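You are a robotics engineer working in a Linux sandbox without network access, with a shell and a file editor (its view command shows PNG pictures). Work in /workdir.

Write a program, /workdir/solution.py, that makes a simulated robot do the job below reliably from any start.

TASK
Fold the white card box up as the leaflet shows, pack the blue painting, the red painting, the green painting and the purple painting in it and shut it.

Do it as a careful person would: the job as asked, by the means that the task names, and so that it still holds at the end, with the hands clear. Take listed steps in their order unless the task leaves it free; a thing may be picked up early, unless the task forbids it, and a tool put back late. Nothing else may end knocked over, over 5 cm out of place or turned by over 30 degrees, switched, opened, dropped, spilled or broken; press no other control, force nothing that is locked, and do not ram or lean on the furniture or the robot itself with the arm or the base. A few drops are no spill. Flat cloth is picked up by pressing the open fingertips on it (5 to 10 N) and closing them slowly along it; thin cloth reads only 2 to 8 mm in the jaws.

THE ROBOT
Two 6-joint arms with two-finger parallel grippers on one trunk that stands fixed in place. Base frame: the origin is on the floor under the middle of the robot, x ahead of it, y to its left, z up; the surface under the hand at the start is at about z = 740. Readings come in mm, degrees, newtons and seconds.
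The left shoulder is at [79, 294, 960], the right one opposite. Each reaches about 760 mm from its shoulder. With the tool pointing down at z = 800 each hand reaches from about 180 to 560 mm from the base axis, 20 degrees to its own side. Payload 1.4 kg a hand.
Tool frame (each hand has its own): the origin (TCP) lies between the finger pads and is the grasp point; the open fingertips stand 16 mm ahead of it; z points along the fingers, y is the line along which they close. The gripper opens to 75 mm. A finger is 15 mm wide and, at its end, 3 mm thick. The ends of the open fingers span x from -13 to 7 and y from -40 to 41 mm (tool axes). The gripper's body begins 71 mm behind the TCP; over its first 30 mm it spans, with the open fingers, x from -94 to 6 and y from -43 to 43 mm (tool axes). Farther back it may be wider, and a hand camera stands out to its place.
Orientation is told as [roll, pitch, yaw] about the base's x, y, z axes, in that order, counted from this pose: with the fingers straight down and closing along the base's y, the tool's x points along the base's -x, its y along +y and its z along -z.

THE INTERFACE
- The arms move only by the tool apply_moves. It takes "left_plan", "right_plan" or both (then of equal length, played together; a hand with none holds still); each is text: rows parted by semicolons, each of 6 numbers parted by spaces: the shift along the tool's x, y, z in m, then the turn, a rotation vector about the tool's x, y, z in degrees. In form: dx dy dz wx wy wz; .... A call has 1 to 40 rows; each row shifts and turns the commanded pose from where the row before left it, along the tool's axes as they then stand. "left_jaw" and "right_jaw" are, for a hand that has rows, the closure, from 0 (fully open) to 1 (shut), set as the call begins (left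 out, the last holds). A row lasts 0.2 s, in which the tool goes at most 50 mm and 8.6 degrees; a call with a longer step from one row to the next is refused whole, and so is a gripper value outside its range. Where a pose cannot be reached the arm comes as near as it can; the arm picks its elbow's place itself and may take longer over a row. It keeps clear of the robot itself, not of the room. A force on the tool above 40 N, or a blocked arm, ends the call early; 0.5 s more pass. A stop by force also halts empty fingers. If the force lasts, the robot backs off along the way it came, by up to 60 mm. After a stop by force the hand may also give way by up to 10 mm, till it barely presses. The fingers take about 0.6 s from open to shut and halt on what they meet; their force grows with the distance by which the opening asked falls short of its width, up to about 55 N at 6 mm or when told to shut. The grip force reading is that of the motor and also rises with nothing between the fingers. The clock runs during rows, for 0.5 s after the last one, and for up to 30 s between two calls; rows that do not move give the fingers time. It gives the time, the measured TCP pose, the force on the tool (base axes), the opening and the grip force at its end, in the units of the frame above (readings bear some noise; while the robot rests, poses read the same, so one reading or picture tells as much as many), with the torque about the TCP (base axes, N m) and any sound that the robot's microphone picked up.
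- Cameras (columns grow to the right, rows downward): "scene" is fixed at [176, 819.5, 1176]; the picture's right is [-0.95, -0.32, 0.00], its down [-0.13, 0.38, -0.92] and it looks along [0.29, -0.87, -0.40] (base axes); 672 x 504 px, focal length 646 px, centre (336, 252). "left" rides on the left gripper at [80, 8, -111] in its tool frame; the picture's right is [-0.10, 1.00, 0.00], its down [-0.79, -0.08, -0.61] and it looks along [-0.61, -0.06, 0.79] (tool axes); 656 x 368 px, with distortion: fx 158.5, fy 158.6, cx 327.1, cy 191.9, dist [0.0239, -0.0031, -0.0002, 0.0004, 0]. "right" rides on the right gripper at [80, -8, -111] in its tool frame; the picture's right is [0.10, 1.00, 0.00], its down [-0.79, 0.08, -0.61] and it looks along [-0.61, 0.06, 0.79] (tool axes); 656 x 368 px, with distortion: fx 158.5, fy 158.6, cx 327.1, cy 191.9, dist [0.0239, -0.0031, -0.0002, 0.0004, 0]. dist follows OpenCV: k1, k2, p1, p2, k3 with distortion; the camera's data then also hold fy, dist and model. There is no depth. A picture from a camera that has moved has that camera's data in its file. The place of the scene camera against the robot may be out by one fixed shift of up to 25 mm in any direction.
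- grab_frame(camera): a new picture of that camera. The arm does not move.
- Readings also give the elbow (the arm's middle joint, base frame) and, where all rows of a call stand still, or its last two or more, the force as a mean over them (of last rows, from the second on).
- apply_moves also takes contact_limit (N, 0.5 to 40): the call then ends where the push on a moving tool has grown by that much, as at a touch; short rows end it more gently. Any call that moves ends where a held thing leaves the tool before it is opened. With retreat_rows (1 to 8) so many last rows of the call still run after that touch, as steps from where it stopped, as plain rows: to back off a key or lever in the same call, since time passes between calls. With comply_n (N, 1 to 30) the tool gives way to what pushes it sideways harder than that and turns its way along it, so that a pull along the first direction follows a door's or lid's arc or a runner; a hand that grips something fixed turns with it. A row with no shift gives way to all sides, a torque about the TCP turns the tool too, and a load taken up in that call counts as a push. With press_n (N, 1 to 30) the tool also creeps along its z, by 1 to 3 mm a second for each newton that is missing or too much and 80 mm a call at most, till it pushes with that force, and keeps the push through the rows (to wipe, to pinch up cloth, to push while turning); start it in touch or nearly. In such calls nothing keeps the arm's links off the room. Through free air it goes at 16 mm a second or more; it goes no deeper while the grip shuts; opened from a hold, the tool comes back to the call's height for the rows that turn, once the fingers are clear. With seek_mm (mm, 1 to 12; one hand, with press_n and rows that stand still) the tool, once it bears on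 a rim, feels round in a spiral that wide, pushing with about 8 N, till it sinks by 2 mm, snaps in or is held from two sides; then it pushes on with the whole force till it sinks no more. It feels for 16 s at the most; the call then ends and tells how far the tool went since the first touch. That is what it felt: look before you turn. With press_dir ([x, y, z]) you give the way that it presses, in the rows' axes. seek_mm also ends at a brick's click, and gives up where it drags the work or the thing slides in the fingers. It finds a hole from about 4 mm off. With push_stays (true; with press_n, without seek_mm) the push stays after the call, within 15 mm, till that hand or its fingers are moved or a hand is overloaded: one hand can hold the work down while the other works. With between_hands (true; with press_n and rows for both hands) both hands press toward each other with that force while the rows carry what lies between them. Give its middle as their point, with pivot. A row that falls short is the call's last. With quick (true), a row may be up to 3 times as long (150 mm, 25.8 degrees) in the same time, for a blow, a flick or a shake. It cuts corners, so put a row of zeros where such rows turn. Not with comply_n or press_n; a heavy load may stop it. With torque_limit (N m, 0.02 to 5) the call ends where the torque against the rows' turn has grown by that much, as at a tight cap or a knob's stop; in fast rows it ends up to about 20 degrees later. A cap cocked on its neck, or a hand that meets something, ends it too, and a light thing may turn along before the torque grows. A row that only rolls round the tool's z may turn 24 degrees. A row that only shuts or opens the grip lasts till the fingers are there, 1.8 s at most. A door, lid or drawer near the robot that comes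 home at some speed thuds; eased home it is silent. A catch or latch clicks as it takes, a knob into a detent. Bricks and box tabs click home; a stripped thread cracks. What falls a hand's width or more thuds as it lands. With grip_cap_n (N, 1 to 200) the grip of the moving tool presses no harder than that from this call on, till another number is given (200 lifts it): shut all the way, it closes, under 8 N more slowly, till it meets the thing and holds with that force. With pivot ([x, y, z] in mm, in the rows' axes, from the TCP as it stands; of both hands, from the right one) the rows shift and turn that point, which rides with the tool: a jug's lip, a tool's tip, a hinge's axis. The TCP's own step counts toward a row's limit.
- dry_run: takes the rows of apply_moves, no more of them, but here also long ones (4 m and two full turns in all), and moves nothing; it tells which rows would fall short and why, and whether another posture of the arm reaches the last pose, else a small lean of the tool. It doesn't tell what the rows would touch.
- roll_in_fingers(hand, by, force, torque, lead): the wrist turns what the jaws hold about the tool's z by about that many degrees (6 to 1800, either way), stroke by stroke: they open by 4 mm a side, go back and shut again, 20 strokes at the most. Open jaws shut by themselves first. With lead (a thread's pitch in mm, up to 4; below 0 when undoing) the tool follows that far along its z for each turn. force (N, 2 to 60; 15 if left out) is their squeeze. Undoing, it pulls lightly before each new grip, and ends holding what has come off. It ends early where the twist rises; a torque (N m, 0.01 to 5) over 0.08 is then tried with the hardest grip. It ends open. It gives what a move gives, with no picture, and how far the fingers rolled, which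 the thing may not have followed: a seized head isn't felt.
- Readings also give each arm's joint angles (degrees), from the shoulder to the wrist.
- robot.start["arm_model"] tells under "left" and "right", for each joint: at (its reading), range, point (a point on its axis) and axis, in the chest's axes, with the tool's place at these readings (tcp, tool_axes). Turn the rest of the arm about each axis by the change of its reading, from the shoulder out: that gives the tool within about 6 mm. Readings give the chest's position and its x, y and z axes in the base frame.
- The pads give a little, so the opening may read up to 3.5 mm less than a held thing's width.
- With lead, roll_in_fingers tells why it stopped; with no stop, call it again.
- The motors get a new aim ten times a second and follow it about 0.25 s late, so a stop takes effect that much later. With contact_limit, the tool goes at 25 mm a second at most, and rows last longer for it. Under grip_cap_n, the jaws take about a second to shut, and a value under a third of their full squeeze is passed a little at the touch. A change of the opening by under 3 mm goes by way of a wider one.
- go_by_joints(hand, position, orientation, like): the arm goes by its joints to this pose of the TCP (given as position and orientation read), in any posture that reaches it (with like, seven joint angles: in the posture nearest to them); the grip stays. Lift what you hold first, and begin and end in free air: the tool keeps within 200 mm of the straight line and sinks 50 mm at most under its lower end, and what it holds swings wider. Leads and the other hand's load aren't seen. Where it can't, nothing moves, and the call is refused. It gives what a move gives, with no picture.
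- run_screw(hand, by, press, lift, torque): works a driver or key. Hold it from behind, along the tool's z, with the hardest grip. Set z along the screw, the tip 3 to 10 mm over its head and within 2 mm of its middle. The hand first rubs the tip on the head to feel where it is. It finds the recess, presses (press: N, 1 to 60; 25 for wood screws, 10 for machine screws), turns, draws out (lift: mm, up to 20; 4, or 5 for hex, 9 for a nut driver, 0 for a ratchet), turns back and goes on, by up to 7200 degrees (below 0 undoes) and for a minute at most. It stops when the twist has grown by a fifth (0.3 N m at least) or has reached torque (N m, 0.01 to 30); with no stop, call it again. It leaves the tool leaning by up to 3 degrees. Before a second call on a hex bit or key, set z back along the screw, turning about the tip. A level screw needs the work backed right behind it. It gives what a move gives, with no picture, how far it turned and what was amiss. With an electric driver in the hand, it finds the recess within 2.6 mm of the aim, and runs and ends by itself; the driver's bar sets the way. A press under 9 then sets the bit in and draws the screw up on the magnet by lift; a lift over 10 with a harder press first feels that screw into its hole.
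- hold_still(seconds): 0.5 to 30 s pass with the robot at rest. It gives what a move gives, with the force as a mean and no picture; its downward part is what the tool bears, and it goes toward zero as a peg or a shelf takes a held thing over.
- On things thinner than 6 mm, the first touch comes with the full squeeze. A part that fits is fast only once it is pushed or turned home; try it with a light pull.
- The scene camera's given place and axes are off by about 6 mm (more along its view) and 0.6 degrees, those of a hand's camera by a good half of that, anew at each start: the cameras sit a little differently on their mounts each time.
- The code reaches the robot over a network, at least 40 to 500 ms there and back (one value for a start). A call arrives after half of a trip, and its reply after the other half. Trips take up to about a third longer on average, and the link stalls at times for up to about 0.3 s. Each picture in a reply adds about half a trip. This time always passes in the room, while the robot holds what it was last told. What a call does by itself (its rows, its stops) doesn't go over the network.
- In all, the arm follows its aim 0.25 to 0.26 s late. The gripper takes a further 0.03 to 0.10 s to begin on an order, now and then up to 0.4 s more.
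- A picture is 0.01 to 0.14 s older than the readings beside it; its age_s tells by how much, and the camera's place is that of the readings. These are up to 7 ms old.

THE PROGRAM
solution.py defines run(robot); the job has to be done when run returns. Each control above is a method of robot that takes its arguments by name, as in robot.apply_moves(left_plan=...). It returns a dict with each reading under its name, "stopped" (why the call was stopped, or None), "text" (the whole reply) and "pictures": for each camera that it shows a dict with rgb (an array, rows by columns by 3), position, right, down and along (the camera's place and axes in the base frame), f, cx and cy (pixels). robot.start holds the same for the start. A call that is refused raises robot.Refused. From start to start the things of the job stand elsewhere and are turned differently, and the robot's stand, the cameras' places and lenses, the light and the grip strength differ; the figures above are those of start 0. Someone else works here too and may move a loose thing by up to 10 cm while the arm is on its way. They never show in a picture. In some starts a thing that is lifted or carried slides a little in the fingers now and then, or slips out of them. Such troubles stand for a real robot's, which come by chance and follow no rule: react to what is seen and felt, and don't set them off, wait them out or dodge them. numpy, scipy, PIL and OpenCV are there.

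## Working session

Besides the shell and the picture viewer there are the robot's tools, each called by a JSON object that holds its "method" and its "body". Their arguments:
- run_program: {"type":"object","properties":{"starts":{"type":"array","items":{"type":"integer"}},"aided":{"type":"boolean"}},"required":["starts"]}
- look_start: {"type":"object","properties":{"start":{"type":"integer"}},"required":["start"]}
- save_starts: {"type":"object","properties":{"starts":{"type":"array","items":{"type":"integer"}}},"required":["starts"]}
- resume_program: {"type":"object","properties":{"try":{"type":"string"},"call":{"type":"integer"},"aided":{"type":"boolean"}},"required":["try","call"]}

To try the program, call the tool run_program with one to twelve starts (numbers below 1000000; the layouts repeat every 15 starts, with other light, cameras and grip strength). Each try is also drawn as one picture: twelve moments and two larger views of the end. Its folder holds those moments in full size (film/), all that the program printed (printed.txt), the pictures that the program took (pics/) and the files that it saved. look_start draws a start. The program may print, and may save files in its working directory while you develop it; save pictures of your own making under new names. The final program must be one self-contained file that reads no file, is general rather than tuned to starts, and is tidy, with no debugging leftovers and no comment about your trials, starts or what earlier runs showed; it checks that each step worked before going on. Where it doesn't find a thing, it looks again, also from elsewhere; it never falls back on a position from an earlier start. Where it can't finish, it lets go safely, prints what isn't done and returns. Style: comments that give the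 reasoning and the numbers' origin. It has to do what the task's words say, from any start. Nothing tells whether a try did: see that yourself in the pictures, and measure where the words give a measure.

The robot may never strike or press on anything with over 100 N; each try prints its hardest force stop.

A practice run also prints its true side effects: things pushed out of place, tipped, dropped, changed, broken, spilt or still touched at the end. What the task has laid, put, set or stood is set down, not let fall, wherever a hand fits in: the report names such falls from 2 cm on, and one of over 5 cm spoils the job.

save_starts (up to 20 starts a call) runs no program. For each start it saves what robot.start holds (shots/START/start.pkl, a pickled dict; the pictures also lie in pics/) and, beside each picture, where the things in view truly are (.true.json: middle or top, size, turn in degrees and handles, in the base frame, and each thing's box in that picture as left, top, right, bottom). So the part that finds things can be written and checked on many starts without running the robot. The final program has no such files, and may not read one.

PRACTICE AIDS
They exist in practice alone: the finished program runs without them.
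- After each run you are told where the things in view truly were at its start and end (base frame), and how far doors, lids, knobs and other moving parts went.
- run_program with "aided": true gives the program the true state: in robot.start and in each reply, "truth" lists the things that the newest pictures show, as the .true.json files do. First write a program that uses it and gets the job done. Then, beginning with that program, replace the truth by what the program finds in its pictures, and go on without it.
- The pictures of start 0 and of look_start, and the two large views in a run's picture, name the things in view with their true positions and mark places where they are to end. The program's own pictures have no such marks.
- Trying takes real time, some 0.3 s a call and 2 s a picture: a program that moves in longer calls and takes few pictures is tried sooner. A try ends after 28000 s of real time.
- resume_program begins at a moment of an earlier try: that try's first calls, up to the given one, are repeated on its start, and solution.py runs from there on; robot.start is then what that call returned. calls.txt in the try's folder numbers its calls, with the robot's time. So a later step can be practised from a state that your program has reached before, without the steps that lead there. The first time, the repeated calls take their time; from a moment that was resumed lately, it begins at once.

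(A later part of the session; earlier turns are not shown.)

```bash
cd /workdir/dev; cat p_core.py p_see.py
```

```text
import numpy as np
import cv2
from scipy.optimize import least_squares
from scipy.spatial.transform import Rotation as Ro

HANDS = ('left', 'right')
TABLE = 740.0
X, Y, Z = np.eye(3)


def rot(axis, deg):
    axis = np.asarray(axis, float)
    return cv2.Rodrigues(axis / np.linalg.norm(axis) * np.radians(deg))[0]


def rotvec(R):
    return np.degrees(Ro.from_matrix(R).as_rotvec())


def tf(R=None, p=None):
    T = np.eye(4)
    if R is not None:
        T[:3, :3] = R
    if p is not None:
        T[:3, 3] = p
    return T


def inv(T):
    return tf(T[:3, :3].T, -T[:3, :3].T @ T[:3, 3])


def ap(T, P):
    return np.asarray(P, float) @ T[:3, :3].T + T[:3, 3]


def about(axis, deg, point):
    R = rot(axis, deg)
    point = np.asarray(point, float)
    return tf(R, point - R @ point)


def shifted(T, d):
    return tf(T[:3, :3], T[:3, 3] + np.asarray(d, float))


def blend(A, B, t):
    w = Ro.from_matrix(A[:3, :3].T @ B[:3, :3]).as_rotvec()
    return tf(A[:3, :3] @ cv2.Rodrigues(w * t)[0], A[:3, 3] * (1 - t) + B[:3, 3] * t)


def wrap(a):
    return (a + 180.0) % 360.0 - 180.0


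DOWN = np.diag([-1.0, 1.0, -1.0])
SIGN = {'left': -1.0, 'right': 1.0}
HOME = np.array([[0.0, 0, 1], [0, 1, 0], [-1, 0, 0]])
LIMITS = np.array([[-148, 173], [-88, 118], [2, 175], [-88, 88], [2, 178], [-118, 118.0]])
UPPER, FORE, WRIST = 264.0, np.array([245.0, 60.0]), 74.0
TIP = 15.5
WRIST_TO_TIP = np.array([44.0, 0.0, 166.3 + TIP])


def arm_base(hand):
    return np.array([60.0, -300.0 * SIGN[hand], 960.0])


def forward(hand, q):
    """Tool pose, and each joint's point and axis, for six joint angles."""
    s = SIGN[hand]
    R1 = rot(Z, s * q[0])
    R2 = R1 @ rot(Y, q[1])
    R3 = R2 @ rot(Y, q[2] - 90)
    R4 = R3 @ rot(Y, q[3])
    R5 = R4 @ rot(Z, -s * (q[4] - 90))
    R = R5 @ rot(X, s * q[5]) @ HOME
    base = arm_base(hand)
    shoulder = base + R1 @ [20, 0, 0]
    elbow = shoulder + R2 @ [0, 0, UPPER]
    fourth = elbow + R3 @ [FORE[0], 0, FORE[1]]
    wrist = fourth + R4 @ [WRIST, 0, 0]
    points = np.array([base, shoulder, elbow, fourth, wrist, wrist])
    axes = np.array([s * Z, R1[:, 1], R1[:, 1], R1[:, 1], -s * R4[:, 2], s * R5[:, 0]])
    return tf(R, wrist + R @ WRIST_TO_TIP), points, axes


def inverse(hand, T):
    """Joint angles (elbow up) for a tool pose, and the least room (degrees) left to a joint's end."""
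    s = SIGN[hand]
    w = T[:3, 3] - T[:3, :3] @ WRIST_TO_TIP - arm_base(hand)
    yaw = np.degrees(np.arctan2(w[1], w[0]))
    M = rot(Z, -yaw) @ T[:3, :3] @ HOME.T
    side = np.degrees(np.arcsin(np.clip(M[1, 0], -1, 1)))
    pitch = np.degrees(np.arctan2(-M[2, 0], M[0, 0]))
    if pitch < -90:
        pitch += 360
    roll = np.degrees(np.arctan2(-M[1, 2], M[1, 1]))
    r = np.hypot(w[0], w[1]) - 20 - WRIST * np.cos(np.radians(pitch))
    h = w[2] + WRIST * np.sin(np.radians(pitch))
    d, fore = np.hypot(r, h), np.hypot(*FORE)
    bend = np.degrees(np.arccos(np.clip((d * d - UPPER ** 2 - fore ** 2) / (2 * UPPER * fore), -1, 1)))
    lean = np.degrees(np.arctan2(r, h) - np.arctan2(fore * np.sin(np.radians(bend)), UPPER + fore * np.cos(np.radians(bend))))
    elbow = bend + np.degrees(np.arctan2(FORE[1], FORE[0]))
    q = np.array([s * yaw, lean, elbow, pitch - lean - elbow + 90, 90 - s * side, s * roll])
    room = min((q - LIMITS[:, 0]).min(), (LIMITS[:, 1] - q).min(), bend - 15 - max(0, d - UPPER - fore))
    return q, room


def read_pose(reply, hand):
    R = Ro.from_euler('xyz', reply[hand + '_orientation'], degrees=True).as_matrix() @ DOWN
    return tf(R, reply[hand + '_position'] + TIP * R[:, 2])


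def tool(p, yaw=0.0, pitch=0.0, roll=0.0):
    """pitch > 0: fingers point forward (away from the camera's side); roll > 0: fingers point to the left."""
    return tf(rot(Z, yaw) @ rot(Y, -pitch) @ rot(X, roll) @ DOWN, p)


# ---------------------------------------------------------------- the box

CARD = 3.0


def _panels():
    """name: (parent, point on the crease, axis that folds it up, outline, which outline edges are cut)."""
    def both(half, cuts):
        return half + [(-x, y) for x, y in half[::-1]], cuts
    table = {
        'floor': (None, None, None, *both([(91.5, -69), (91.5, 69)], '0000')),
        'front': ('floor', (0, -69), -X, *both([(93.2, -112.2), (93.2, -75), (91.5, -69)], '100010')),
        'top': ('front', (0, -112.2), -X, *both([(89, -118.7), (89, -112.2)], '0000')),
        'inner': ('top', (0, -118.7), -X, *both([(32, -160.3), (35, -163.2), (66.5, -163.2), (69, -160.3), (86, -160.3), (89, -118.7)], '010110110101')),
        'back': ('floor', (0, 69), X, *both([(91.5, 69), (91.5, 112.3)], '1010')),
        'lid': ('back', (0, 112.3), X, *both([(87, 112.3), (87, 240)], '0000')),
        'flap': ('lid', (0, 240), X, *both([(82.5, 240), (70.6, 275.7)], '1110')),
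    }
    right = {
        'side': ('floor', (91.5, 0), -Y, [(91.5, -65.7), (134.6, -65.7), (134.6, 65.7), (91.5, 65.7)], '0100'),
        'ear': ('side', (0, -65.7), -X, [(94.8, -122), (122.7, -122), (132.7, -101.7), (132.7, -65.7), (94.8, -65.7)], '11101'),
        'heel': ('side', (0, 65.7), X, [(94.8, 65.7), (132.7, 65.7), (132.7, 96.4), (122.7, 116.6), (94.8, 116.6)], '01111'),
        'wing': ('lid', (87, 0), -Y, [(87, 118.5), (94, 119.5), (98.5, 122.2), (110.4, 135.2), (122.2, 157), (122.2, 220.6), (87, 234.4)], '0011110'),
    }
    for name, (parent, point, axis, outline, cuts) in right.items():
        table[name + 'R'] = (parent + 'R' * (parent == 'side'), point, axis, outline, cuts)
        table[name + 'L'] = (parent + 'L' * (parent == 'side'), (-point[0], point[1]), axis * [1, -1, 1],
                             [(-x, y) for x, y in outline[::-1]], cuts[-2::-1] + cuts[-1])
    return table


PANELS = _panels()
NAMES = list(PANELS)
CREASES = NAMES[1:]
SLOTS = [[(s * 50.3 - 18.3, -64.9), (s * 50.3 - 18.3, -60.3), (s * 50.3 + 18.3, -60.3), (s * 50.3 + 18.3, -64.9)] for s in (1, -1)]


def _edge_samples(step=5.0):
    rows = []
    loops = [(k, PANELS[n][3], PANELS[n][4]) for k, n in enumerate(NAMES)] + [(0, slot, '1111') for slot in SLOTS]
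    for k, outline, cuts in loops:
        for a, b, cut in zip(np.array(outline, float), np.roll(outline, -1, 0), cuts):
            length = np.linalg.norm(b - a)
            if cut == '1':
                n = max(1, int((length - 4) / step))
                d = (b - a) / length
                rows += [(k, *(a + b) / 2 + d * step * (i - (n - 1) / 2), *d) for i in range(n)]
    rows = np.array(rows)
    return rows[:, 0].astype(int), rows[:, 1:3], rows[:, 3:5]


EDGE_PANEL, EDGE_POINT, EDGE_ALONG = _edge_samples()


def frames(angles):
    """For each panel the move that takes its flat coordinates to its folded place in the floor's frame."""
    out = {'floor': np.eye(4)}
    for name in CREASES:
        parent, point, axis = PANELS[name][:3]
        out[name] = out[parent] @ about(axis, angles.get(name, 0.0), [*point, CARD / 2])
    return out


def inside(outline, P):
    """Which of the points P (n x 2) lie in the polygon."""
    a = np.array(outline, float)[:, None]
    b = np.roll(a, -1, 0)
    crosses = (a[..., 1] > P[:, 1]) != (b[..., 1] > P[:, 1])
    x = a[..., 0] + (P[:, 1] - a[..., 1]) * (b[..., 0] - a[..., 0]) / (b[..., 1] - a[..., 1] + 1e-9)
    return (crosses & (P[:, 0] < x)).sum(0) % 2 == 1


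# ---------------------------------------------------------------- pictures

class View:
    """One picture with its lens and the best known pose of its camera."""

    def __init__(self, picture):
        self.rgb = np.asarray(picture['rgb'])
        axes = np.array([picture['right'], picture['down'], picture['along']], float).T
        self.given = tf(Ro.from_matrix(axes).as_matrix(), picture['position'])
        self.pose = self.given
        self.f = np.array([picture['f'], picture.get('fy', picture['f'])], float)
        self.centre = np.array([picture['cx'], picture['cy']], float)
        self.dist = np.array(picture.get('dist', np.zeros(5)), float)
        self.blue = cv2.GaussianBlur(self.rgb[..., 2].astype(np.float32), (0, 0), 0.6)
        self.level = float(np.percentile(self.blue, 97))
        black = (self.rgb.max(2) < max(45, 0.3 * self.level)).astype(np.uint8)
        self.black = cv2.dilate(cv2.morphologyEx(black, cv2.MORPH_OPEN, np.ones((9, 9), np.uint8)), np.ones((5, 5), np.uint8))

    def pixels(self, Pc):
        z = np.maximum(Pc[..., 2], 1e-3)
        x, y = np.clip(Pc[..., 0] / z, -4, 4), np.clip(Pc[..., 1] / z, -4, 4)
        k1, k2, p1, p2, k3 = self.dist
        r = np.minimum(x * x + y * y, 7.0)
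        g = 1 + r * (k1 + r * (k2 + r * k3))
        return np.stack([x * g + 2 * p1 * x * y + p2 * (r + 2 * x * x), y * g + p1 * (r + 2 * y * y) + 2 * p2 * x * y], -1) * self.f + self.centre

    def project(self, P):
        return self.pixels(ap(inv(self.pose), P))

    def rays(self, uv):
        K = np.array([[self.f[0], 0, self.centre[0]], [0, self.f[1], self.centre[1]], [0, 0, 1]])
        xy = cv2.undistortPoints(np.asarray(uv, float).reshape(-1, 1, 2), K, self.dist).reshape(-1, 2)
        return np.c_[xy, np.ones(len(xy))]

    def sample(self, image, uv, outside=np.nan):
        uv = uv.astype(np.float32)
        return cv2.remap(image, uv[..., 0], uv[..., 1], cv2.INTER_LINEAR, borderMode=cv2.BORDER_CONSTANT, borderValue=(outside,) * 3)


def edge_points(C, angles, which=None):
    """Samples on the cut edges, each on the face that looks at the camera C (in the floor's frame)."""
    F = np.array(list(frames(angles).values()))
    if which is None:
        eye = np.einsum('kji,kj->ki', F[:, :3, :3], C[:3, 3] - F[:, :3, 3])
        which = (np.arange(len(EDGE_PANEL)), np.where(eye[EDGE_PANEL, 2] > CARD / 2, CARD, 0.0))
    index, face = which
    G = F[EDGE_PANEL[index]]
    return np.einsum('kij,kj->ki', G[:, :3, :3], np.c_[EDGE_POINT[index], face]) + G[:, :3, 3], G, which


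def visible_edges(view, C, angles, only=None):
    """Pixel, outward normal in the picture and identity of every edge sample that no other panel hides."""
    P, G, (index, face) = edge_points(C, angles)
    eye, to_camera = C[:3, 3], inv(C)
    Pc = ap(to_camera, P)
    sight = (eye - P) / np.linalg.norm(eye - P, axis=1)[:, None]
    ok = (Pc[:, 2] > 20) & (np.hypot(Pc[:, 0], Pc[:, 1]) < 2.5 * Pc[:, 2]) & (np.abs((sight * G[:, :3, 2]).sum(1)) > 0.1)
    if only is not None:
        ok &= np.isin(EDGE_PANEL, [NAMES.index(n) for n in only])
    for k, (name, F) in enumerate(frames(angles).items()):
        e, Q = ap(inv(F), eye), ap(inv(F), P)
        for level in (0.0, CARD):
            t = (level - Q[:, 2]) / (e[2] - Q[:, 2] + 1e-9)
            test = np.flatnonzero(ok & (t > 1e-3) & (t < 1) & (EDGE_PANEL != k))
            if len(test):
                ok[test] &= ~inside(PANELS[name][3], (Q[test] + t[test, None] * (e - Q[test]))[:, :2])
    P, G, index, face = P[ok], G[ok], index[ok], face[ok]
    along = np.einsum('kij,kj->ki', G[:, :3, :2], EDGE_ALONG[index])
    out = np.einsum('kij,kj->ki', G[:, :3, :2], EDGE_ALONG[index][:, ::-1] * [1, -1])
    uv = view.pixels(ap(to_camera, P))
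    tangent = view.pixels(ap(to_camera, P + 0.1 * along)) - uv
    normal = tangent[:, ::-1] * [1, -1] / (np.linalg.norm(tangent, axis=1)[:, None] + 1e-12)
    normal *= np.sign(((view.pixels(ap(to_camera, P + 0.1 * out)) - uv) * normal).sum(1))[:, None]
    free = view.sample(view.black, uv[None], 1)[0] == 0 if len(uv) else np.zeros(0, bool)
    return uv[free], normal[free], (index[free], face[free])


def edge_steps(view, uv, normal, reach):
    """The fall in brightness across each sample, at half-pixel offsets out to `reach`."""
    s = np.arange(-reach - 1, reach + 1.01, 0.5)
    points = uv[:, None] + s[None, :, None] * normal[:, None]
    v = view.sample(view.blue, points)
    v[view.sample(view.black, points, 1) > 0] = np.nan
    return s[2:-2], np.nan_to_num((v[:, :-4] - v[:, 4:]) / (v[:, :-4] + 0.25 * view.level))


def nudge(C, x):
    """The pose turned about its own origin by x[:3] degrees and shifted by x[3:6] mm."""
    return tf(cv2.Rodrigues(np.radians(x[:3]))[0] @ C[:3, :3], C[:3, 3] + x[3:6])


def fit_edges(view, C, angles, spread, loose=None, reaches=(8, 5, 3, 2, 2)):
    """Refines the camera's pose C in the floor's frame, and the creases named in `loose`.

    `spread` is the 6 x 6 covariance of C's error; `loose` gives each free crease's spread in degrees.
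    Returns pose, angles, the share of samples that found their edge, and the covariance of all.
    """
    loose = loose or {}
    x = np.zeros(6 + len(loose))
    prior = np.diag(np.r_[np.zeros(6), [1 / s ** 2 for s in loose.values()]])
    prior[:6, :6] = np.linalg.inv(spread)

    def state(x):
        return nudge(C, x), {**angles, **{n: angles.get(n, 0.0) + d for n, d in zip(loose, x[6:])}}
    H, hits = prior, np.zeros(0, bool)
    index = np.zeros(0, int)
    for reach in reaches:
        uv, normal, (index, face) = visible_edges(view, *state(x))
        hits = np.zeros(len(index), bool)
        if len(uv) < 8:
            break
        s, step = edge_steps(view, uv, normal, reach)
        k = np.clip((np.minimum(step, 0.35) * (1 - 0.5 * (s / reach) ** 2) + 0.2 * step).argmax(1), 1, len(s) - 2)
        i = np.arange(len(k))
        k = np.clip(k + np.sign(step[i, k + 1] - step[i, k - 1]).astype(int) * (np.maximum(step[i, k + 1], step[i, k - 1]) > step[i, k]), 1, len(s) - 2)
        a, b, c = step[i, k - 1], step[i, k], step[i, k + 1]
        found = uv + (s[k] + 0.25 * np.clip((a - c) / (a - 2 * b + c - 1e-9), -2, 2))[:, None] * normal
        ok = b > 0.08
        if ok.sum() < 8:
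            break
        which = (index[ok], face[ok])

        def miss(x):
            pose, now = state(x)
            return ((view.pixels(ap(inv(pose), edge_points(pose, now, which)[0])) - found[ok]) * normal[ok]).sum(1)
        r = miss(x)
        J = np.array([(miss(x + 0.01 * e) - r) / 0.01 for e in np.eye(len(x))]).T
        dx = np.zeros(len(x))
        for _ in range(6):
            w = 1 / (1 + ((r + J @ dx) / (reach / 4)) ** 2) ** 2 / 0.6 ** 2
            H = J.T @ (J * w[:, None]) + prior
            dx = -np.linalg.solve(H, J.T @ (w * r) + prior @ x)
        x = x + dx
        hits[ok] = np.abs(r + J @ dx) < 1.0
    support = {n: (int(hits[EDGE_PANEL[index] == k].sum()), int((EDGE_PANEL[index] == k).sum())) for k, n in enumerate(NAMES)}
    return (*state(x), support, np.linalg.inv(H))


def fingertips(view, mount):
    """The pixel of each open finger's point, found as the apex of its dark outline against the card."""
    tips = []
    for guess in view.pixels(ap(inv(mount), TIP_MARKS)):
        u, v = np.meshgrid(np.arange(-13, 13, 0.125), np.arange(-13, 16, 0.125))
        patch = view.sample(view.blue, np.stack([u, v], -1) + guess)
        dark, light = np.percentile(patch, [4, 70])
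        if light - dark < 0.3 * view.level:
            return None
        count, labels, stats, _ = cv2.connectedComponentsWithStats((patch < dark + 0.45 * (light - dark)).astype(np.uint8))
        rows, cols = np.nonzero(labels == 1 + stats[1:, cv2.CC_STAT_AREA].argmax())
        top = rows < rows.min() + 12
        if rows.min() == 0 or np.ptp(cols[top]) > 48:
            return None
        tips.append(guess + [u[0, 0] + cols[top].mean() / 8, v[0, 0] + rows.min() / 8])
    return np.array(tips)


TIP_MARKS = np.array([[6.0, -39.2, -2.1], [6.0, 39.2, -2.1]])


def from_above(view, middle, half, scale, height):
    """The picture laid on a level plane: rows run along the base's x, columns along its y."""
    t = np.arange(-half, half + 1e-6, scale)
    P = np.stack(np.broadcast_arrays(middle[0] + t[:, None], middle[1] + t[None], height), -1)
    Pc = ap(inv(view.pose), P)
    uv = view.pixels(Pc)
    seen = (Pc[..., 2] > 0.37 * np.hypot(Pc[..., 0], Pc[..., 1])) & (view.sample(view.black, uv, 1) == 0)
    return view.sample(view.rgb, uv, 0).astype(np.float32), seen, P


def match_blank(view, middle, span, yaws, scale=4.0):
    """The flat blank's best place near `middle`, by its white against the bench, and a score up to 1."""
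    reach = 320
    rgb, seen, _ = from_above(view, middle, span + reach, scale, TABLE + CARD)
    white = np.clip((rgb[..., 2] / (rgb[..., 0] + 1) - 0.74) / 0.08, -1, 1)
    white[(rgb.min(2) < 0.7 * rgb.max(2)) | (rgb[..., 2] < 0.4 * view.level)] = -1
    white = (white * seen).astype(np.float32)
    best = (-1.0, None)
    for yaw in yaws:
        R = rot(Z, yaw)[:2, :2]
        shape = np.zeros((int(2 * reach / scale) + 1,) * 2, np.uint8)
        for panel in PANELS.values():
            cv2.fillPoly(shape, [np.round((np.array(panel[3]) @ R.T + reach)[:, ::-1] / scale * 16).astype(np.int32)], 1, shift=4)
        band = np.ones((int(48 / scale) + 1,) * 2, np.uint8)
        template = 2.0 * shape - cv2.dilate(shape, band) - 0.6 * cv2.erode(shape, band)
        scores = cv2.matchTemplate(white, template.astype(np.float32), cv2.TM_CCORR) / np.abs(template).sum()
        _, score, _, (col, row) = cv2.minMaxLoc(scores)
        if score > best[0]:
            best = (score, tf(rot(Z, yaw), [middle[0] - span + row * scale, middle[1] - span + col * scale, TABLE]))
    return best


def share(support, names=None):
    hit, count = np.sum([support[n] for n in names or support], 0)
    return hit / (count + 1e-9), hit


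def yaw_of(B):
    return np.degrees(np.arctan2(B[1, 0], B[0, 0]))
```

```bash
cd /workdir/dev; cat p_arm.py p_cal.py
```

```text
# ---------------------------------------------------------------- the arms

STIFFNESS = np.array([80, 80, 80, 10, 10, 10]) * np.pi / 180
DEAD_BAND = np.array([0.28, 0.68, 0.55, 0.38, 0.4, 0.38])
BACKLASH = np.array([0.125, 0.03, 0.02, 0.03, 0.04, 0.03])
SAG = np.array([0, 0.04, 0.1, 0.4, 0.5, 0.5])
PLAY = np.array([0, 0, 0, 0.06, 0.06, 0.06])


class Trouble(Exception):
    """A step of the job did not work."""


def jacobian(hand, q):
    T, points, axes = forward(hand, q)
    return np.vstack([np.cross(axes, T[:3, 3] - points).T * np.pi / 180, axes.T])


def weight_torque(hand, q):
    T, P, A = forward(hand, q)
    masses = np.array([0, 1.5, 1.0, 0.45, 0.4, 0.8])
    centres = np.array([P[0], (P[1] + P[2]) / 2, (P[2] + P[3]) / 2, (P[3] + P[4]) / 2, P[4], ap(T, [-35, 0, -105])])
    lever = np.cumsum((masses[:, None] * centres)[::-1], 0)[::-1] - np.cumsum(masses[::-1])[::-1, None] * P
    return -9.81e-3 * (A[:, 0] * lever[:, 1] - A[:, 1] * lever[:, 0])


class Arm:
    """What is known of one arm: its calibration, what it was told and where it has got to."""

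    def __init__(self, hand, start):
        self.hand = hand
        self.errors = np.zeros(12)
        self.local = np.eye(4)
        self.told = read_pose(start, hand)
        self.mount = inv(self.told) @ View(start['pictures'][hand]).given
        self.band, self.bias, self.trim = DEAD_BAND.copy(), np.zeros(6), np.zeros(6)
        self.way, self.slack, self.push = np.zeros(6), np.zeros(6), np.zeros(6)
        self.q = inverse(hand, self.told)[0]
        self.read(start)
        self.aim = self.q.copy()

    def read(self, reply):
        q = inverse(self.hand, read_pose(reply, self.hand))[0]
        self.slack = np.clip(self.slack + (q - self.q) / 0.25, -1, 1)
        self.q = q
        self.force = np.array(reply[self.hand + '_wrist_force'], float)
        self.torque = np.array(reply[self.hand + '_torque'], float)
        self.width = reply[self.hand + '_gripper_width']

    def effort(self, q, push):
        """The joint torques that make the fingertips exert a force (N) and a moment (N mm)."""
        J = jacobian(self.hand, q)
        return J[:3].T @ push[:3] * (0.18 / np.pi) + J[3:].T @ push[3:] / 1000

    def give(self, q, slack, effort):
        torque = weight_torque(self.hand, q) - effort
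        return SAG * torque + PLAY * np.tanh(torque / 0.1) - BACKLASH * slack

    def stand(self, errors):
        base = tf(None, arm_base(self.hand))
        return nudge(base, errors[6:]) @ inv(base)

    def model(self, links, errors):
        return self.stand(errors) @ forward(self.hand, links + errors[:6])[0]

    @property
    def links(self):
        lag = inverse(self.hand, self.told)[0] - self.q - self.bias
        return self.q + self.give(self.q, self.slack, STIFFNESS * (lag - np.clip(lag, -self.band, self.band)))

    @property
    def pose(self):
        return self.local @ self.model(self.links, self.errors)

    @property
    def goal(self):
        return self.local @ self.model(self.aim + self.give(self.aim, self.way, self.effort(self.aim, self.push)), self.errors)

    def joints(self, G, push=np.zeros(6)):
        """The joint readings at which the fingertips truly are at G, and the room left to the joints' ends."""
        q, room = inverse(self.hand, inv(self.local @ self.stand(self.errors)) @ G)
        q = q - self.errors[:6]
        q = q - self.give(q, self.way, self.effort(q, push))
        return q, min(room, (q - LIMITS[:, 0]).min(), (LIMITS[:, 1] - q).min())

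    def order(self, q, push):
        """The pose to command so that the joints come to rest at q while the fingertips exert `push`."""
        free = q + self.effort(q, push) / STIFFNESS
        self.way = np.clip(self.way + (free - self.aim - self.effort(self.aim, self.push) / STIFFNESS) / 0.12, -1, 1)
        self.aim, self.push = q, push
        q = np.clip(free + self.band * self.way + self.bias + self.trim, LIMITS[:, 0] + 1.5, LIMITS[:, 1] - 1.5)
        q[2] = max(q[2], 24.0)
        return forward(self.hand, q)[0]

    def learn(self):
        """After a long free move, what is left of the error tunes the friction and weight terms."""
        error = np.clip(self.aim - self.q + self.trim, -0.6, 0.6)
        self.band = np.clip(self.band + 0.12 * error * self.way, 0.6 * DEAD_BAND, 1.6 * DEAD_BAND)
        self.bias = np.clip(self.bias + 0.2 * error, -0.8, 0.8)


def row(A, B):
    D = inv(A @ tf(None, -TIP * Z)) @ B @ tf(None, -TIP * Z)
    return D[:3, 3], rotvec(D[:3, :3])


class Rig:
    """Both arms, moved in true poses of the point between their fingertips."""

    def __init__(self, robot):
        self.robot = robot
        self.arms = {hand: Arm(hand, robot.start) for hand in HANDS}
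        self.heard = ''

    def __getitem__(self, hand):
        return self.arms[hand]

    def play(self, plans, jaws=None, **options):
        """Runs lists of (joint angles, push), one for each row; True if nothing stopped them."""
        count = max(len(plan) for plan in plans.values())
        orders = {h: [self[h].told] + [self[h].order(*plan[min(i, len(plan) - 1)]) for i in range(count)] for h, plan in plans.items()}
        steps = []
        for i in range(count):
            n = int(np.ceil(max(max(np.linalg.norm(d) / 48, np.linalg.norm(w) / 8.3, 1e-6) for d, w in (row(*o[i:i + 2]) for o in orders.values()))))
            steps += [{h: blend(o[i], o[i + 1], (k + 1) / n) for h, o in orders.items()} for k in range(n)]
        for first in range(0, len(steps), 40):
            call = dict(options)
            for hand in plans:
                poses = [self[hand].told] + [step[hand] for step in steps[first:first + 40]]
                call[hand + '_plan'] = ';'.join('%.6f %.6f %.6f %.4f %.4f %.4f' % (*d / 1000, *w) for d, w in map(row, poses, poses[1:]))
                self[hand].told = poses[-1]
                if jaws and hand in jaws:
                    call[hand + '_jaw'] = float(np.clip(1 - jaws[hand] / 75.0, 0, 1))
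            reply = self.robot.apply_moves(**call)
            self.heard += reply['text']
            for arm in self.arms.values():
                arm.read(reply)
            note(self, plans, reply)
            if reply['stopped'] or 'out of reach' in reply['text']:
                for hand in plans:
                    arm = self[hand]
                    arm.told, arm.aim, arm.push, arm.way = read_pose(reply, hand), arm.q.copy(), np.zeros(6), np.zeros(6)
                return False
        return True

    def move(self, paths, jaws=None, mm=10.0, deg=5.0, rest=0, **options):
        """Straight lines through each hand's waypoints: poses, or pairs of a pose and the push there."""
        paths = {h: [(w[0], np.r_[w[1], 0, 0, 0][:6]) if isinstance(w, tuple) else (w, np.zeros(6)) for w in (p if isinstance(p, list) else [p])] for h, p in paths.items()}
        plans = {h: [] for h in paths}
        here = {h: (self[h].goal, self[h].push) for h in paths}
        for i in range(max(len(p) for p in paths.values())):
            there = {h: p[min(i, len(p) - 1)] for h, p in paths.items()}
            n = int(np.ceil(max(max(np.linalg.norm(there[h][0][:3, 3] - here[h][0][:3, 3]) / mm, 1e-6,
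                                    np.linalg.norm(rotvec(here[h][0][:3, :3].T @ there[h][0][:3, :3])) / deg,
                                    np.linalg.norm(there[h][1][:3] - here[h][1][:3]) / 2.5) for h in paths)))
            for h in paths:
                for t in np.arange(1, n + 1) / n:
                    push = here[h][1] * (1 - t) + there[h][1] * t
                    q, room = self[h].joints(blend(here[h][0], there[h][0], t), push)
                    check(h, q, room)
                    plans[h].append((q, push))
            here = there
        return self.play({h: plan + plan[-1:] * rest for h, plan in plans.items()}, jaws, **options)

    def fly(self, goals, jaws=None, over=None):
        """Through free air by the joints; with `over`, by way of that height above both ends."""
        legs = {}
        for hand, G in goals.items():
            arm = self[hand]
            arm.trim = np.zeros(6)
            ends = [arm.goal, G]
            if over:
                ends[1:1] = [shifted(T, Z * max(0.0, over - T[2, 3])) for T in ends]
            legs[hand] = [arm.aim] + [arm.joints(T)[0] for T in ends[1:]]
            check(hand, *arm.joints(G))
        plans = {hand: [] for hand in goals}
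        for i in range(3 if over else 1):
            n = int(np.ceil(max(np.max(np.abs(leg[i + 1] - leg[i]) / [4, 4, 5, 7, 7, 8]) for leg in legs.values()))) + 1
            for hand, leg in legs.items():
                ease = [1 - (1 - t) ** 1.4 if i == (2 if over else 0) else t for t in np.arange(1, n + 1) / n]
                plans[hand] += [(leg[i] + (leg[i + 1] - leg[i]) * t, np.zeros(6)) for t in ease]
        done = self.play(plans, jaws)
        if done:
            for hand in goals:
                self[hand].learn()
        return done

    def settle(self, *hands, within=1.0, tries=4):
        """Works off the error that friction has left, in free air."""
        for _ in range(tries):
            off = [h for h in hands if np.linalg.norm(self[h].pose[:3, 3] - self[h].goal[:3, 3]) > within]
            if not off:
                break
            for hand in off:
                arm = self[hand]
                error = arm.aim - arm.q
                wrong = np.abs(error) * np.linalg.norm(jacobian(hand, arm.q)[:3], axis=0) > 0.45 * within
                turned = wrong & (error * arm.way < 0)
                arm.trim = np.clip(arm.trim + np.where(turned, -0.25 * arm.band * np.sign(error), 0.8 * error * wrong), -1.5, 1.5)
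                arm.way = np.where(wrong, np.sign(error), arm.way)
            self.play({h: [(self[h].aim, self[h].push)] for h in off})

    def look(self, camera):
        view = View(self.robot.grab_frame(camera=camera)['pictures'][camera])
        if camera in HANDS:
            view.pose = self[camera].pose @ self[camera].mount
        shot(self, camera, view)
        return view


# ---------------------------------------------------------------- calibration

def find_blank(views):
    """The flat blank's rough place from whichever of these pictures shows it best."""
    best = (0.0, None)
    for view in views:
        score, B = match_blank(view, (450, 0), 260, np.arange(0, 360, 6), scale=8.0)
        score, B = match_blank(view, B[:2, 3], 16, yaw_of(B) + np.arange(-6, 6.1, 1.5))
        C, _, support, _ = fit_edges(view, inv(B) @ view.pose, {}, np.diag([2, 2, 2, 12, 12, 12.0]) ** 2, reaches=(10, 7, 4, 2))
        fraction, hits = share(support)
        if fraction > 0.6 and hits * fraction > best[0]:
            best = (hits * fraction, level_pose(view.pose, C))
    return best[1]


def level_pose(camera, C):
    """The pose on the bench of a frame in which the camera stands at C."""
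    R = rot(Z, yaw_of(camera @ inv(C)))
    return tf(R, [*(camera[:3, 3] - R @ C[:3, 3])[:2], TABLE])


def solve_arms(rig, B, sightings):
    """Both arms' errors and the blank's place, from each hand's poses as seen against the blank."""
    spread = np.tile([1.0, 1.0, 1.0, 3, 3, 3, 0.4, 0.4, 0.4, 8, 8, 4], 2)

    def place(x):
        return nudge(B, np.array([0, 0, x[24], x[25], x[26], 0]))

    def misses(x):
        out = [x[:24] / spread, x[24:] / 100]
        for hand, links, seen in sightings:
            k = 12 * HANDS.index(hand)
            T, S = rig[hand].model(links, x[k:k + 12]), place(x) @ seen
            out += [(T[:3, 3] - S[:3, 3]) / 0.6, rotvec(T[:3, :3] @ S[:3, :3].T) / 0.15]
        return np.concatenate(out)
    start = np.r_[rig['left'].errors, rig['right'].errors, 0, 0, 0]
    x = least_squares(misses, start, max_nfev=6).x
    fit = least_squares(misses, x, loss='soft_l1', f_scale=2.0, max_nfev=6)
    rig['left'].errors, rig['right'].errors = fit.x[:12], fit.x[12:24]
    return place(fit.x), np.abs(fit.fun[27:]).reshape(-1, 6).max(1)


def calibrate(rig, B):
    """Each hand looks at the flat blank from several postures; returns the blank's place."""
    sightings = []
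    for hand in HANDS:
        arm, s = rig[hand], SIGN[hand]
        rig.fly({h: PARK[h] for h in HANDS if h != hand}, {h: 75 for h in HANDS})
        middle = ap(B, [0, 10, 0])
        heading = np.degrees(np.arctan2(*(middle - arm_base(hand))[1::-1]))
        marks, seen = [], []
        for k, (ahead, aside, height, turn, pitch, roll) in enumerate(SURVEY):
            R = rot(Z, heading)
            G = nearest_reachable(arm, tf(R @ tool([0, 0, 0], s * turn, pitch, s * roll)[:3, :3], middle + R @ [ahead, s * aside, height]))
            rig.fly({hand: G})
            view = rig.look(hand)
            marks.append(fingertips(view, arm.mount))
            guess = B
            if k == 0:
                guess = match_blank(view, B[:2, 3], 60, yaw_of(B) + np.arange(-12, 12.1, 2))[1]
            C, _, support, _ = fit_edges(view, inv(guess) @ view.pose, {}, np.diag([3, 3, 3, 10, 10, 10.0]) ** 2, reaches=(16, 12, 8, 5, 3, 2, 2))
            say('survey', hand, k, share(support), marks[-1] is not None)
            if share(support)[0] > 0.7 and share(support)[1] > 50:
                seen.append((arm.links, C))
                B = solve_arms(rig, B, sightings + [(hand, links, C @ inv(arm.mount)) for links, C in seen])[0]
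        marks = [m for m in marks if m is not None]
        if len(marks) < 2 or len(seen) < 4:
            raise Trouble('the blank was not seen well enough')
        rays = view.rays(np.median(marks, 0)) @ arm.mount[:3, :3].T
        across = [np.eye(3) - np.outer(r, r) / (r @ r) for r in rays]
        arm.mount[:3, 3] = np.linalg.solve(sum(across), sum(A @ mark for A, mark in zip(across, TIP_MARKS)))
        sightings += [(hand, links, C @ inv(arm.mount)) for links, C in seen]
        B, misses = solve_arms(rig, B, sightings)
        say('cal', hand, arm.errors, arm.mount[:3, 3], misses, B[:3, 3], yaw_of(B), arm.band, arm.bias)
    return B


def nearest_reachable(arm, G, room=5.0):
    """G, drawn toward the arm and leant outward until the joints have room."""
    out = (G[:3, 3] - arm_base(arm.hand)) * [1, 1, 0]
    out /= np.linalg.norm(out)
    for k in range(25):
        T = shifted(about(np.cross(out, Z), 2.0 * k, G[:3, 3]) @ G, -2.0 * k * out)
        if arm.joints(T)[1] >= room:
            break
    return T


PARK = {hand: tool([300, -330 * SIGN[hand], 900], 20 * SIGN[hand]) for hand in HANDS}
SURVEY = [(-20, 0, 140, 0, 0, 0), (10, -70, 70, -70, 0, 0), (-40, -90, 60, -20, -5, 25), (-50, 0, 60, 0, -15, 0),
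          (-10, 90, 60, 30, 0, -25), (10, 40, 70, 75, 5, 0), (50, 0, 80, 0, 22, 0)]
```

```bash
cd /workdir/dev; cat p_fold.py p_dev.py; cat mk.sh lg.sh mock.py
```

```text
# ---------------------------------------------------------------- folding

def unit(deg):
    return np.array([np.cos(np.radians(deg)), 0.0, np.sin(np.radians(deg))])


def other(hand):
    return HANDS[1 - HANDS.index(hand)]


class Station:
    """A hand at work across a crease. Its frame has x outward over the flat panel, y along the crease and z up."""

    def __init__(self, arm, frame, gap, flip, pitch=0.0):
        self.arm, self.frame, self.gap, self.flip, self.pitch = arm, frame, gap, flip, pitch

    def pose(self, p, lean=0.0, finger=1.0):
        """The outer (1) or inner (-1) fingertip at p, the fingers pointing inward by `lean` degrees."""
        R = rot(Y, lean) @ rot(Z, 90 + 180 * self.flip) @ rot(Y, -self.pitch) @ DOWN
        corner = 6.0 * np.clip(self.pitch / 5, -1, 1)
        return self.frame @ tf(R, p - R @ [corner, (1 if self.flip else -1) * finger * self.gap / 2, 0])

    def tip(self, finger=1.0):
        corner = 6.0 * np.clip(self.pitch / 5, -1, 1)
        return ap(inv(self.frame) @ self.arm.pose, [corner, (1 if self.flip else -1) * finger * self.gap / 2, 0])

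    def at(self, p, lean=0.0, push=(0, 0, 0), finger=1.0):
        T = self.pose(np.asarray(p, float), lean, finger)
        force = self.frame[:3, :3] @ push
        return T, np.r_[force, np.cross(ap(self.frame, p) - T[:3, 3], force)]


class Job:
    def __init__(self, rig, B):
        self.rig, self.B, self.angles = rig, B, {}
        self.held = None

    def crease(self, name, along=0.0):
        parent, point, axis = PANELS[name][:3]
        flat = tf(np.array([np.cross(Z, axis), -axis, Z]).T, np.array([*point, 0]) + np.abs(axis) * along)
        return self.B @ frames(self.angles)[parent] @ flat

    def hold(self, station, p, lean, force=24.0):
        hand = station.arm.hand
        self.rig.move({hand: [station.at(p + 20 * Z, lean), station.at(p + 3 * Z, lean)]}, mm=7)
        self.rig.move({hand: [station.at(p, lean, -2 * Z), station.at(p, lean, -force * Z)]}, mm=3)
        self.held = (hand, *station.at(p, lean, -force * Z))

    def work(self, hand, path, **options):
        """Moves one hand while the other leans against half of its sideways push."""
        path = path if isinstance(path, list) else [path]
        holder, T, push = self.held
        return self.rig.move({hand: path, holder: [(T, push - np.r_[0.5 * w[1][:2], 0, 0, 0, 0]) for w in path]}, **options)

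    def let_go(self):
        holder, T, push = self.held
        self.rig.move({holder: [(T, 0.1 * push), shifted(T, 8 * Z)]}, mm=4)
        self.rig.move({holder: shifted(T, 70 * Z)}, mm=15)
        self.held = None

    def crack(self, s, length, strength, squeeze=15.5, goal=20.5):
        hand = s.arm.hand
        self.rig.move({hand: [s.at([length + 6, 0, 20], 5), s.at([length + 6, 0, 5], 5)]}, mm=7)
        self.rig.move({hand: s.at([length + 6, 0, 0], 5, -2 * Z)}, mm=3)
        self.work(hand, s.at([length, 0, 0], 5, -2.5 * Z - 3 * X), mm=3, rest=1)
        self.work(hand, s.at([length, 0, 0], 5, -2 * Z - squeeze * X), mm=3)
        low, extra, angle = s.tip()[2], 0.0, 0.0
        for _ in range(14):
            aim = min(angle + 6, goal + 2)
            lift = (strength * min(aim / 15, 1) - squeeze * unit(aim)[2]) / unit(aim)[0]
            self.work(hand, s.at(length * unit(aim) + low * Z, 5, (lift + extra) * Z - squeeze * X), mm=3, rest=1)
            if s.tip()[0] < length - 15:
                break
            angle = np.degrees(np.arcsin((s.tip()[2] - low) / length))
            if angle > goal:
                self.work(hand, [s.at(length * unit(10), 5, -5 * X), s.at(length * unit(7) + 1 * X, 5)], mm=3)
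                break
            extra = np.clip(extra + 0.15 * (aim - angle), -3, 5)
        self.work(hand, s.at([length + 7, 0, 8], 5), mm=5)
        return angle

    def follow(self, s, steps, force, most, slack=4.0):
        """Takes the fingertip through (place, lean, direction of the push), pushing as hard as it takes."""
        for p, lean, way in steps:
            for _ in range(5):
                self.work(s.arm.hand, s.at(p, lean, force * way), mm=3.5, deg=4, rest=1)
                lag = (p - s.tip()) @ way
                force = np.clip(force + 0.2 * lag, 0, most)
                if lag < slack or force == most:
                    break
        return force

    def scoop(self, s, length, strength):
        hand = s.arm.hand
        self.rig.move({hand: s.at([length + 7, 0, 5], 18)}, mm=4)
        self.rig.move({hand: s.at([length + 7, 0, 1], 18, -1.5 * Z)}, mm=3)
        self.work(hand, s.at([length - 1, 0, 1], 18, -1.5 * Z - 2.5 * X), mm=3, rest=1)
        steps = [(length * unit(a) - [0.6, 0, d], lean, -unit(-e)) for a, d, lean, e in
                 [(12, 2.5, 18, 10), (20, 2.5, 18, 8), (28, 2.5, 15, 3), (36, 3.5, 10, -2), (45, 5, 5, -5), (55, 7, 3, -5)]]
        return self.follow(s, steps, 1.7 * strength, 16)

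    def flatten(self, s, length, force, end=168):
        r = length - 9
        steps = [([length * unit(a)[0] + 1.5, 0, r * unit(a)[2]], 3, -X) for a in (68, 80)]
        steps += [(r * unit(a) + 1.5 * Z - 1.5 * unit(a + 90), 8, unit(a + 90)) for a in np.linspace(92, end, 7)]
        steps = [(np.array(p), lean, way) for p, lean, way in steps]
        force = self.follow(s, steps, force, 25, 3)
        say('flatten force', force)
        back = steps[-2::-1]
        self.work(s.arm.hand, [s.at(p, lean, way * 0.5 * force * max(0, 1 - k / 5)) for k, (p, lean, way) in enumerate(back)], mm=4)
        self.rig.move({s.arm.hand: s.at(back[-1][0] + 45 * Z)}, mm=10)

import pickle, os
np.set_printoptions(precision=1, suppress=True, linewidth=250)
LOG = open('log.txt', 'w')
DEV = {'n': 0, 'truth': {}, 'calls': 0, 'tag': '', 'quiet': False}
def say(*a):
    import re
    print(re.sub(r'\[ +', '[', re.sub(r' +', ' ', ' '.join(str(round(x, 2) if isinstance(x, float) else x) for x in a))), file=LOG, flush=True)
class Spy:
    def __init__(s, robot):
        s.r = robot; s.start = robot.start; s.Refused = robot.Refused; s.keep(robot.start)
    def keep(s, r):
        for t in r.get('truth', []) or []: DEV['truth'][t['name'].replace('white card box ', '')] = t
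        DEV['fresh'] = [t['name'].replace('white card box ', '') for t in r.get('truth', []) or []]
        if 'left_position' in r: DEV['last'] = {k: v for k, v in r.items() if k not in ('pictures', 'truth')}
    def __getattr__(s, k):
        def f(**kw):
            r = getattr(s.r, k)(**kw); DEV['calls'] += 1; s.keep(r)
            if k == 'grab_frame': DEV['pic'] = r['pictures'][kw['camera']]
            return r
        return f
TRUE_NAME = {'front wall': 'front', 'wall top': 'top', 'inner wall': 'inner', 'back wall': 'back', 'lid': 'lid', 'lid flap': 'flap'}
for _s, _t in (('left', 'L'), ('right', 'R')):
    TRUE_NAME.update({_s + ' side': 'side' + _t, _s + ' front ear': 'ear' + _t, _s + ' back ear': 'heel' + _t, _s + ' lid wing': 'wing' + _t})
def true_angles():
    return {TRUE_NAME[k]: t['now'] for k, t in DEV['truth'].items() if 'now' in t and k in TRUE_NAME}
def true_box():
    b = DEV['truth']['white card box']; return tf(rot(Z, b['yaw']), [*b['centre'][:2], TABLE])
def moved(k, v):
    seen = DEV.setdefault('shown', {})
    if abs(seen.get(k, 0) - v) < 0.9: return False
    seen[k] = v; return True
def changed(text):
    same = DEV.get('boxtext') == text; DEV['boxtext'] = text
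    return '' if same else text
def truth_line():
    if 'white card box' not in DEV['truth']: return ''
    b = DEV['truth']['white card box']; fresh = [TRUE_NAME.get(k) for k in DEV['fresh']]
    return ' '.join('%s%s=%.1f' % (k, '' if k in fresh else '?', v) for k, v in true_angles().items() if moved(k, v)) + changed(' box(%.0f %.0f %.0f y%.0f t%.0f)' % (*b['centre'], b['yaw'], b['tilt']))
def note(rig, plans, reply):
    save_state(rig, DEV['calls'])
    extra = [l for l in reply['text'].split('\n') if not l.startswith(('stops so far', 'time_s', 'left_', 'right_', 'left joints', 'right joints', 'chest'))]
    if not DEV['quiet']:
        Bi = inv(DEV['job'].B if 'job' in DEV and DEV['job'].B is not None else DEV.get('B', np.eye(4)))
        say('#%d' % DEV['calls'], DEV['tag'], *['%s%s e%s%s F%s M%s w%.1f' % (h[0], ap(Bi, rig[h].pose[:3, 3]), Bi[:3, :3] @ (rig[h].pose[:3, 3] - rig[h].goal[:3, 3]), np.round(Bi[:3, :3] @ rotvec(rig[h].pose[:3, :3] @ rig[h].goal[:3, :3].T)).astype(int), np.round(Bi[:3, :3] @ rig[h].force).astype(int), np.round(100 * Bi[:3, :3] @ rig[h].torque).astype(int), rig[h].width) for h in plans if not (DEV.get('job') and DEV['job'].held and DEV['job'].held[0] == h and len(plans) > 1)], truth_line())
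    if extra: say('   TEXT #%d' % DEV['calls'], str(extra)[:200])
def check(hand, q, room):
    if room < 0 and DEV.get('warned') != DEV['calls']:
        DEV['warned'] = DEV['calls']; say('   REACH', hand, q, room)
def shot(rig, camera, view):
    job = DEV.get('job'); save_state(rig, DEV['calls'])
    pickle.dump(dict(pic=DEV['pic'], cam=camera, pose=view.pose, tag=DEV['tag'], truth=dict(DEV['truth']), ang=true_angles(), fresh=[TRUE_NAME.get(k) for k in DEV['fresh']],
                     B=job.B if job else DEV.get('B'), est=dict(job.angles) if job else None, tips={h: rig[h].pose for h in HANDS}, widths={h: rig[h].width for h in HANDS}), open('snap_%03d.pkl' % DEV['calls'], 'wb'))
    if not DEV['quiet']: say('#%d look' % DEV['calls'], camera, truth_line())
def save_state(rig, name):
    os.makedirs('st', exist_ok=True); job = DEV.get('job')
    pickle.dump(dict(arms={h: rig[h].__dict__ for h in HANDS}, truth=DEV['truth'], calls=DEV['calls'], B=DEV.get('B'), job={k: v for k, v in job.__dict__.items() if k not in ('rig', 'robot')} if job else None), open('st/%s.pkl' % name, 'wb'))
def load_state(robot, run, call):
    import glob
    d = pickle.load(open(glob.glob('/workdir/runs/%03d_*/st/%d.pkl' % (run, call))[0], 'rb')); rig = Rig.__new__(Rig); rig.robot = robot; rig.heard = ''; rig.arms = {}
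    for h in HANDS:
        rig.arms[h] = Arm.__new__(Arm); rig.arms[h].__dict__.update(d['arms'][h]); rig.arms[h].push = np.r_[rig.arms[h].push, 0, 0, 0][:6]
    DEV['truth'] = {**d['truth'], **DEV['truth']}; DEV['calls'] = d['calls']
    return rig, d
def hand_cloud(w):
    P = []
    for d in (0, 8, 16, 24, 32, 40, 48, 55, 70, 87):
        back = -6 - d if d <= 40 else max(-95, -46 - (d - 40) * 3.3)
        for x in np.linspace(back, 6, 2 + int(-back / 12)):
            for y in (w / 2, w / 2 + min(3 + .3 * d, 21)): P += [(x, y, -d), (x, -y, -d)]
    for d in (87, 102, 117):
        for x in np.linspace(-94, 6, 8):
            for y in np.linspace(-43, 43, 7): P.append((x, y, -d))
    for d in (130, 150, 170, 190, 210):
        for a in np.radians(np.arange(0, 360, 30)): P.append((-44 + 35 * np.cos(a), 35 * np.sin(a), -d))
    for x in (20, 40, 60, 82, 105):
        for y in (-28, 0, 28) if x > 50 else (-12, 12):
            for d in (108, 148) if x > 50 else (130, 145): P.append((x, y, -d))
    return np.array(P, float)
def clearance(rig, qs):
    from scipy.spatial import cKDTree
    C = [ap(rig[h].model(qs[h], rig[h].errors), hand_cloud(rig[h].width)) for h in HANDS]
    return cKDTree(C[0]).query(C[1])[0].min(), min(c[c[:, 2] > -1e9][-200:, 2].min() for c in C) - TABLE
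_play = Rig.play
def play(self, plans, jaws=None, **o):
    n = max(len(p) for p in plans.values())
    gaps = [clearance(self, {h: plans[h][min(i, len(plans[h]) - 1)][0] if h in plans else self[h].aim for h in HANDS}) for i in range(0, n, 2)]
    g = np.min(gaps, 0)
    if g[0] < 18 or g[1] < 12: say('   CLOSE hands %.0f body-table %.0f' % tuple(g), DEV['tag'])
    return _play(self, plans, jaws, **o)
Rig.play = play
#!/bin/bash
cd /workdir/dev; cat p_core.py p_see.py p_arm.py p_cal.py p_fold.py p_dev.py "$@" > ../solution.py; python3 -m py_compile ../solution.py
#!/bin/bash
# lg.sh [from-call] [to-call] : tail of the newest log
f=$(ls -d /workdir/runs/* | tail -1); [ -n "$RUN" ] && f=$(ls -d /workdir/runs/$RUN* | tail -1)
awk -v a=${1:-0} -v b=${2:-99999} '/^#/{n=substr($1,2)+0} n>=a&&n<=b' $f/log.txt | grep -v '^survey' | sed 's/\[0 0 0\] F/ F/' | cut -c1-${W:-190}; tail -5 $f/printed.txt
# offline: runs solution.py against a robot that lands exactly on its aim; prints warnings only
import os,sys,pickle,gc,numpy as np
os.makedirs('/tmp/mock',exist_ok=True); os.chdir('/tmp/mock')
G={'__name__':'sol'}; exec(compile(open('/workdir/solution.py').read(),'solution.py','exec'),G)
class M:
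    Refused=RuntimeError
    start=pickle.load(open('/workdir/shots/%s/start.pkl'%(sys.argv[1] if len(sys.argv)>1 else 13),'rb'))
    w={'left':75,'right':75}
    def rep(s):
        rig=G['DEV']['job'].rig; r={'text':'','stopped':None,'pictures':s.start['pictures']}
        for h in G['HANDS']:
            T=G['forward'](h,rig[h].aim)[0]
            r[h+'_position']=T[:3,3]-G['TIP']*T[:3,2]; r[h+'_orientation']=G['Ro'].from_matrix(T[:3,:3]@G['DOWN']).as_euler('xyz',degrees=True)
            r[h+'_wrist_force']=-rig[h].push[:3]; r[h+'_torque']=[0,0,0]; r[h+'_gripper_width']=s.w[h]; r[h+'_finger_force']=0
        return r
    def apply_moves(s,**k):
        for h in s.w:
            if h+'_jaw' in k: s.w[h]=75*(1-k[h+'_jaw'])
        return s.rep()
    def grab_frame(s,camera): return s.rep()
    def hold_still(s,seconds): return s.rep()
G['DEV']['mock']=True
try: G['run'](M())
finally:
    L=open('log.txt').read().split('\n'); print(len(L),'lines'); last=''
    for i,l in enumerate(L):
        if 'REACH' in l or 'CLOSE' in l: print(l[:110],'|',L[i+1][:40])
```

{"method": "resume_program", "body": {"try": "012_start13", "call": 31, "aided": true}}

```text
start 13: the program ran to its end; ended at 180 s after 85 calls; force stops 0; side effects: none; picture: runs/017_start13/film.png
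truly, at the start (base frame, mm): white card box middle [405.0, -11.0, 741.0], turned -105.0 degrees; blue painting middle [413.0, 195.0, 748.0], turned -118.0 degrees; white card box inside top [407.0, -11.0, 743.0], turned -105.0 degrees; red painting middle [397.0, -276.0, 748.0], turned 41.0 degrees; green painting middle [638.0, 208.0, 748.0], turned 61.0 degrees; purple painting middle [588.0, -276.0, 748.0], turned 140.0 degrees; white card box left front ear middle [345.0, 122.0, 741.0], turned to -0.0 degrees (shut 90.0, open 0.0); white card box wall top middle [294.0, 19.0, 741.0], turned to -0.0 degrees (shut 90.0, open 0.0); white card box inner wall middle [270.0, 25.0, 741.0], turned to 0.0 degrees (shut 90.0, open 0.0); white card box front wall middle [318.0, 12.0, 741.0], turned to -0.0 degrees (shut 90.0, open 0.0); white card box left side middle [435.0, 98.0, 741.0], turned to 0.0 degrees (shut 90.0, open 0.0); white card box right front ear middle [287.0, -96.0, 741.0], turned to -0.0 degrees (shut 90.0, open 0.0); white card box right side middle [376.0, -120.0, 741.0], turned to 0.0 degrees (shut 90.0, open 0.0); white card box left back ear middle [522.0, 75.0, 741.0], turned to 0.0 degrees (shut 90.0, open 0.0); white card box right back ear middle [463.0, -143.0, 741.0], turned to 0.0 degrees (shut 90.0, open 0.0); white card box back wall middle [493.0, -34.0, 741.0], turned to -0.0 degrees (shut 90.0, open 0.0)
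truly, at the end (base frame, mm): white card box middle [406.0, -10.0, 741.0], turned -105.0 degrees; blue painting middle [413.0, 195.0, 748.0], turned -118.0 degrees; white card box inside top [408.0, -11.0, 743.0], turned -105.0 degrees; red painting middle [397.0, -276.0, 748.0], turned 41.0 degrees; green painting middle [638.0, 208.0, 748.0], turned 61.0 degrees; purple painting middle [588.0, -276.0, 748.0], turned 140.0 degrees; white card box right side middle [383.0, -97.0, 763.0], turned to 94.1 degrees (shut 90.0, open 0.0); white card box left side middle [435.0, 99.0, 742.0], turned to 1.8 degrees (shut 90.0, open 0.0); white card box right back ear middle [460.0, -135.0, 764.0], turned to -41.9 degrees (shut 90.0, open 0.0); white card box right front ear middle [295.0, -93.0, 764.0], turned to -41.9 degrees (shut 90.0, open 0.0); white card box left back ear middle [522.0, 76.0, 742.0], turned to 0.1 degrees (shut 90.0, open 0.0); white card box left front ear middle [345.0, 123.0, 742.0], turned to 0.0 degrees (shut 90.0, open 0.0); white card box back wall middle [494.0, -34.0, 742.0], turned to 0.1 degrees (shut 90.0, open 0.0); white card box front wall middle [318.0, 13.0, 742.0], turned to 0.0 degrees (shut 90.0, open 0.0); white card box wall top middle [294.0, 19.0, 742.0], turned to -0.0 degrees (shut 90.0, open 0.0); white card box inner wall middle [271.0, 26.0, 742.0], turned to -0.0 degrees (shut 90.0, open 0.0)
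truly, parts that move: white card box left front ear turns from 90 (shut) to 0 (open) degrees: -0 at the start, -0 to -0 on the way, 0 at the end; white card box wall top turns from 90 (shut) to 0 (open) degrees: -0 at the start, -0 to -0 on the way, -0 at the end; white card box inner wall turns from 90 (shut) to 0 (open) degrees: 0 at the start, 0 to 0 on the way, -0 at the end; white card box front wall turns from 90 (shut) to 0 (open) degrees: -0 at the start, -0 to -0 on the way, 0 at the end; white card box left side turns from 90 (shut) to 0 (open) degrees: 0 at the start, 0 to 13.8 on the way, 1.8 at the end; white card box right front ear turns from 90 (shut) to 0 (open) degrees: -0 at the start, -78.4 to -0 on the way, -41.9 at the end; white card box right side turns from 90 (shut) to 0 (open) degrees: 0 at the start, 0 to 160.7 on the way, 94.1 at the end; white card box left back ear turns from 90 (shut) to 0 (open) degrees: 0 at the start, 0 to 0.1 on the way, 0.1 at the end
```

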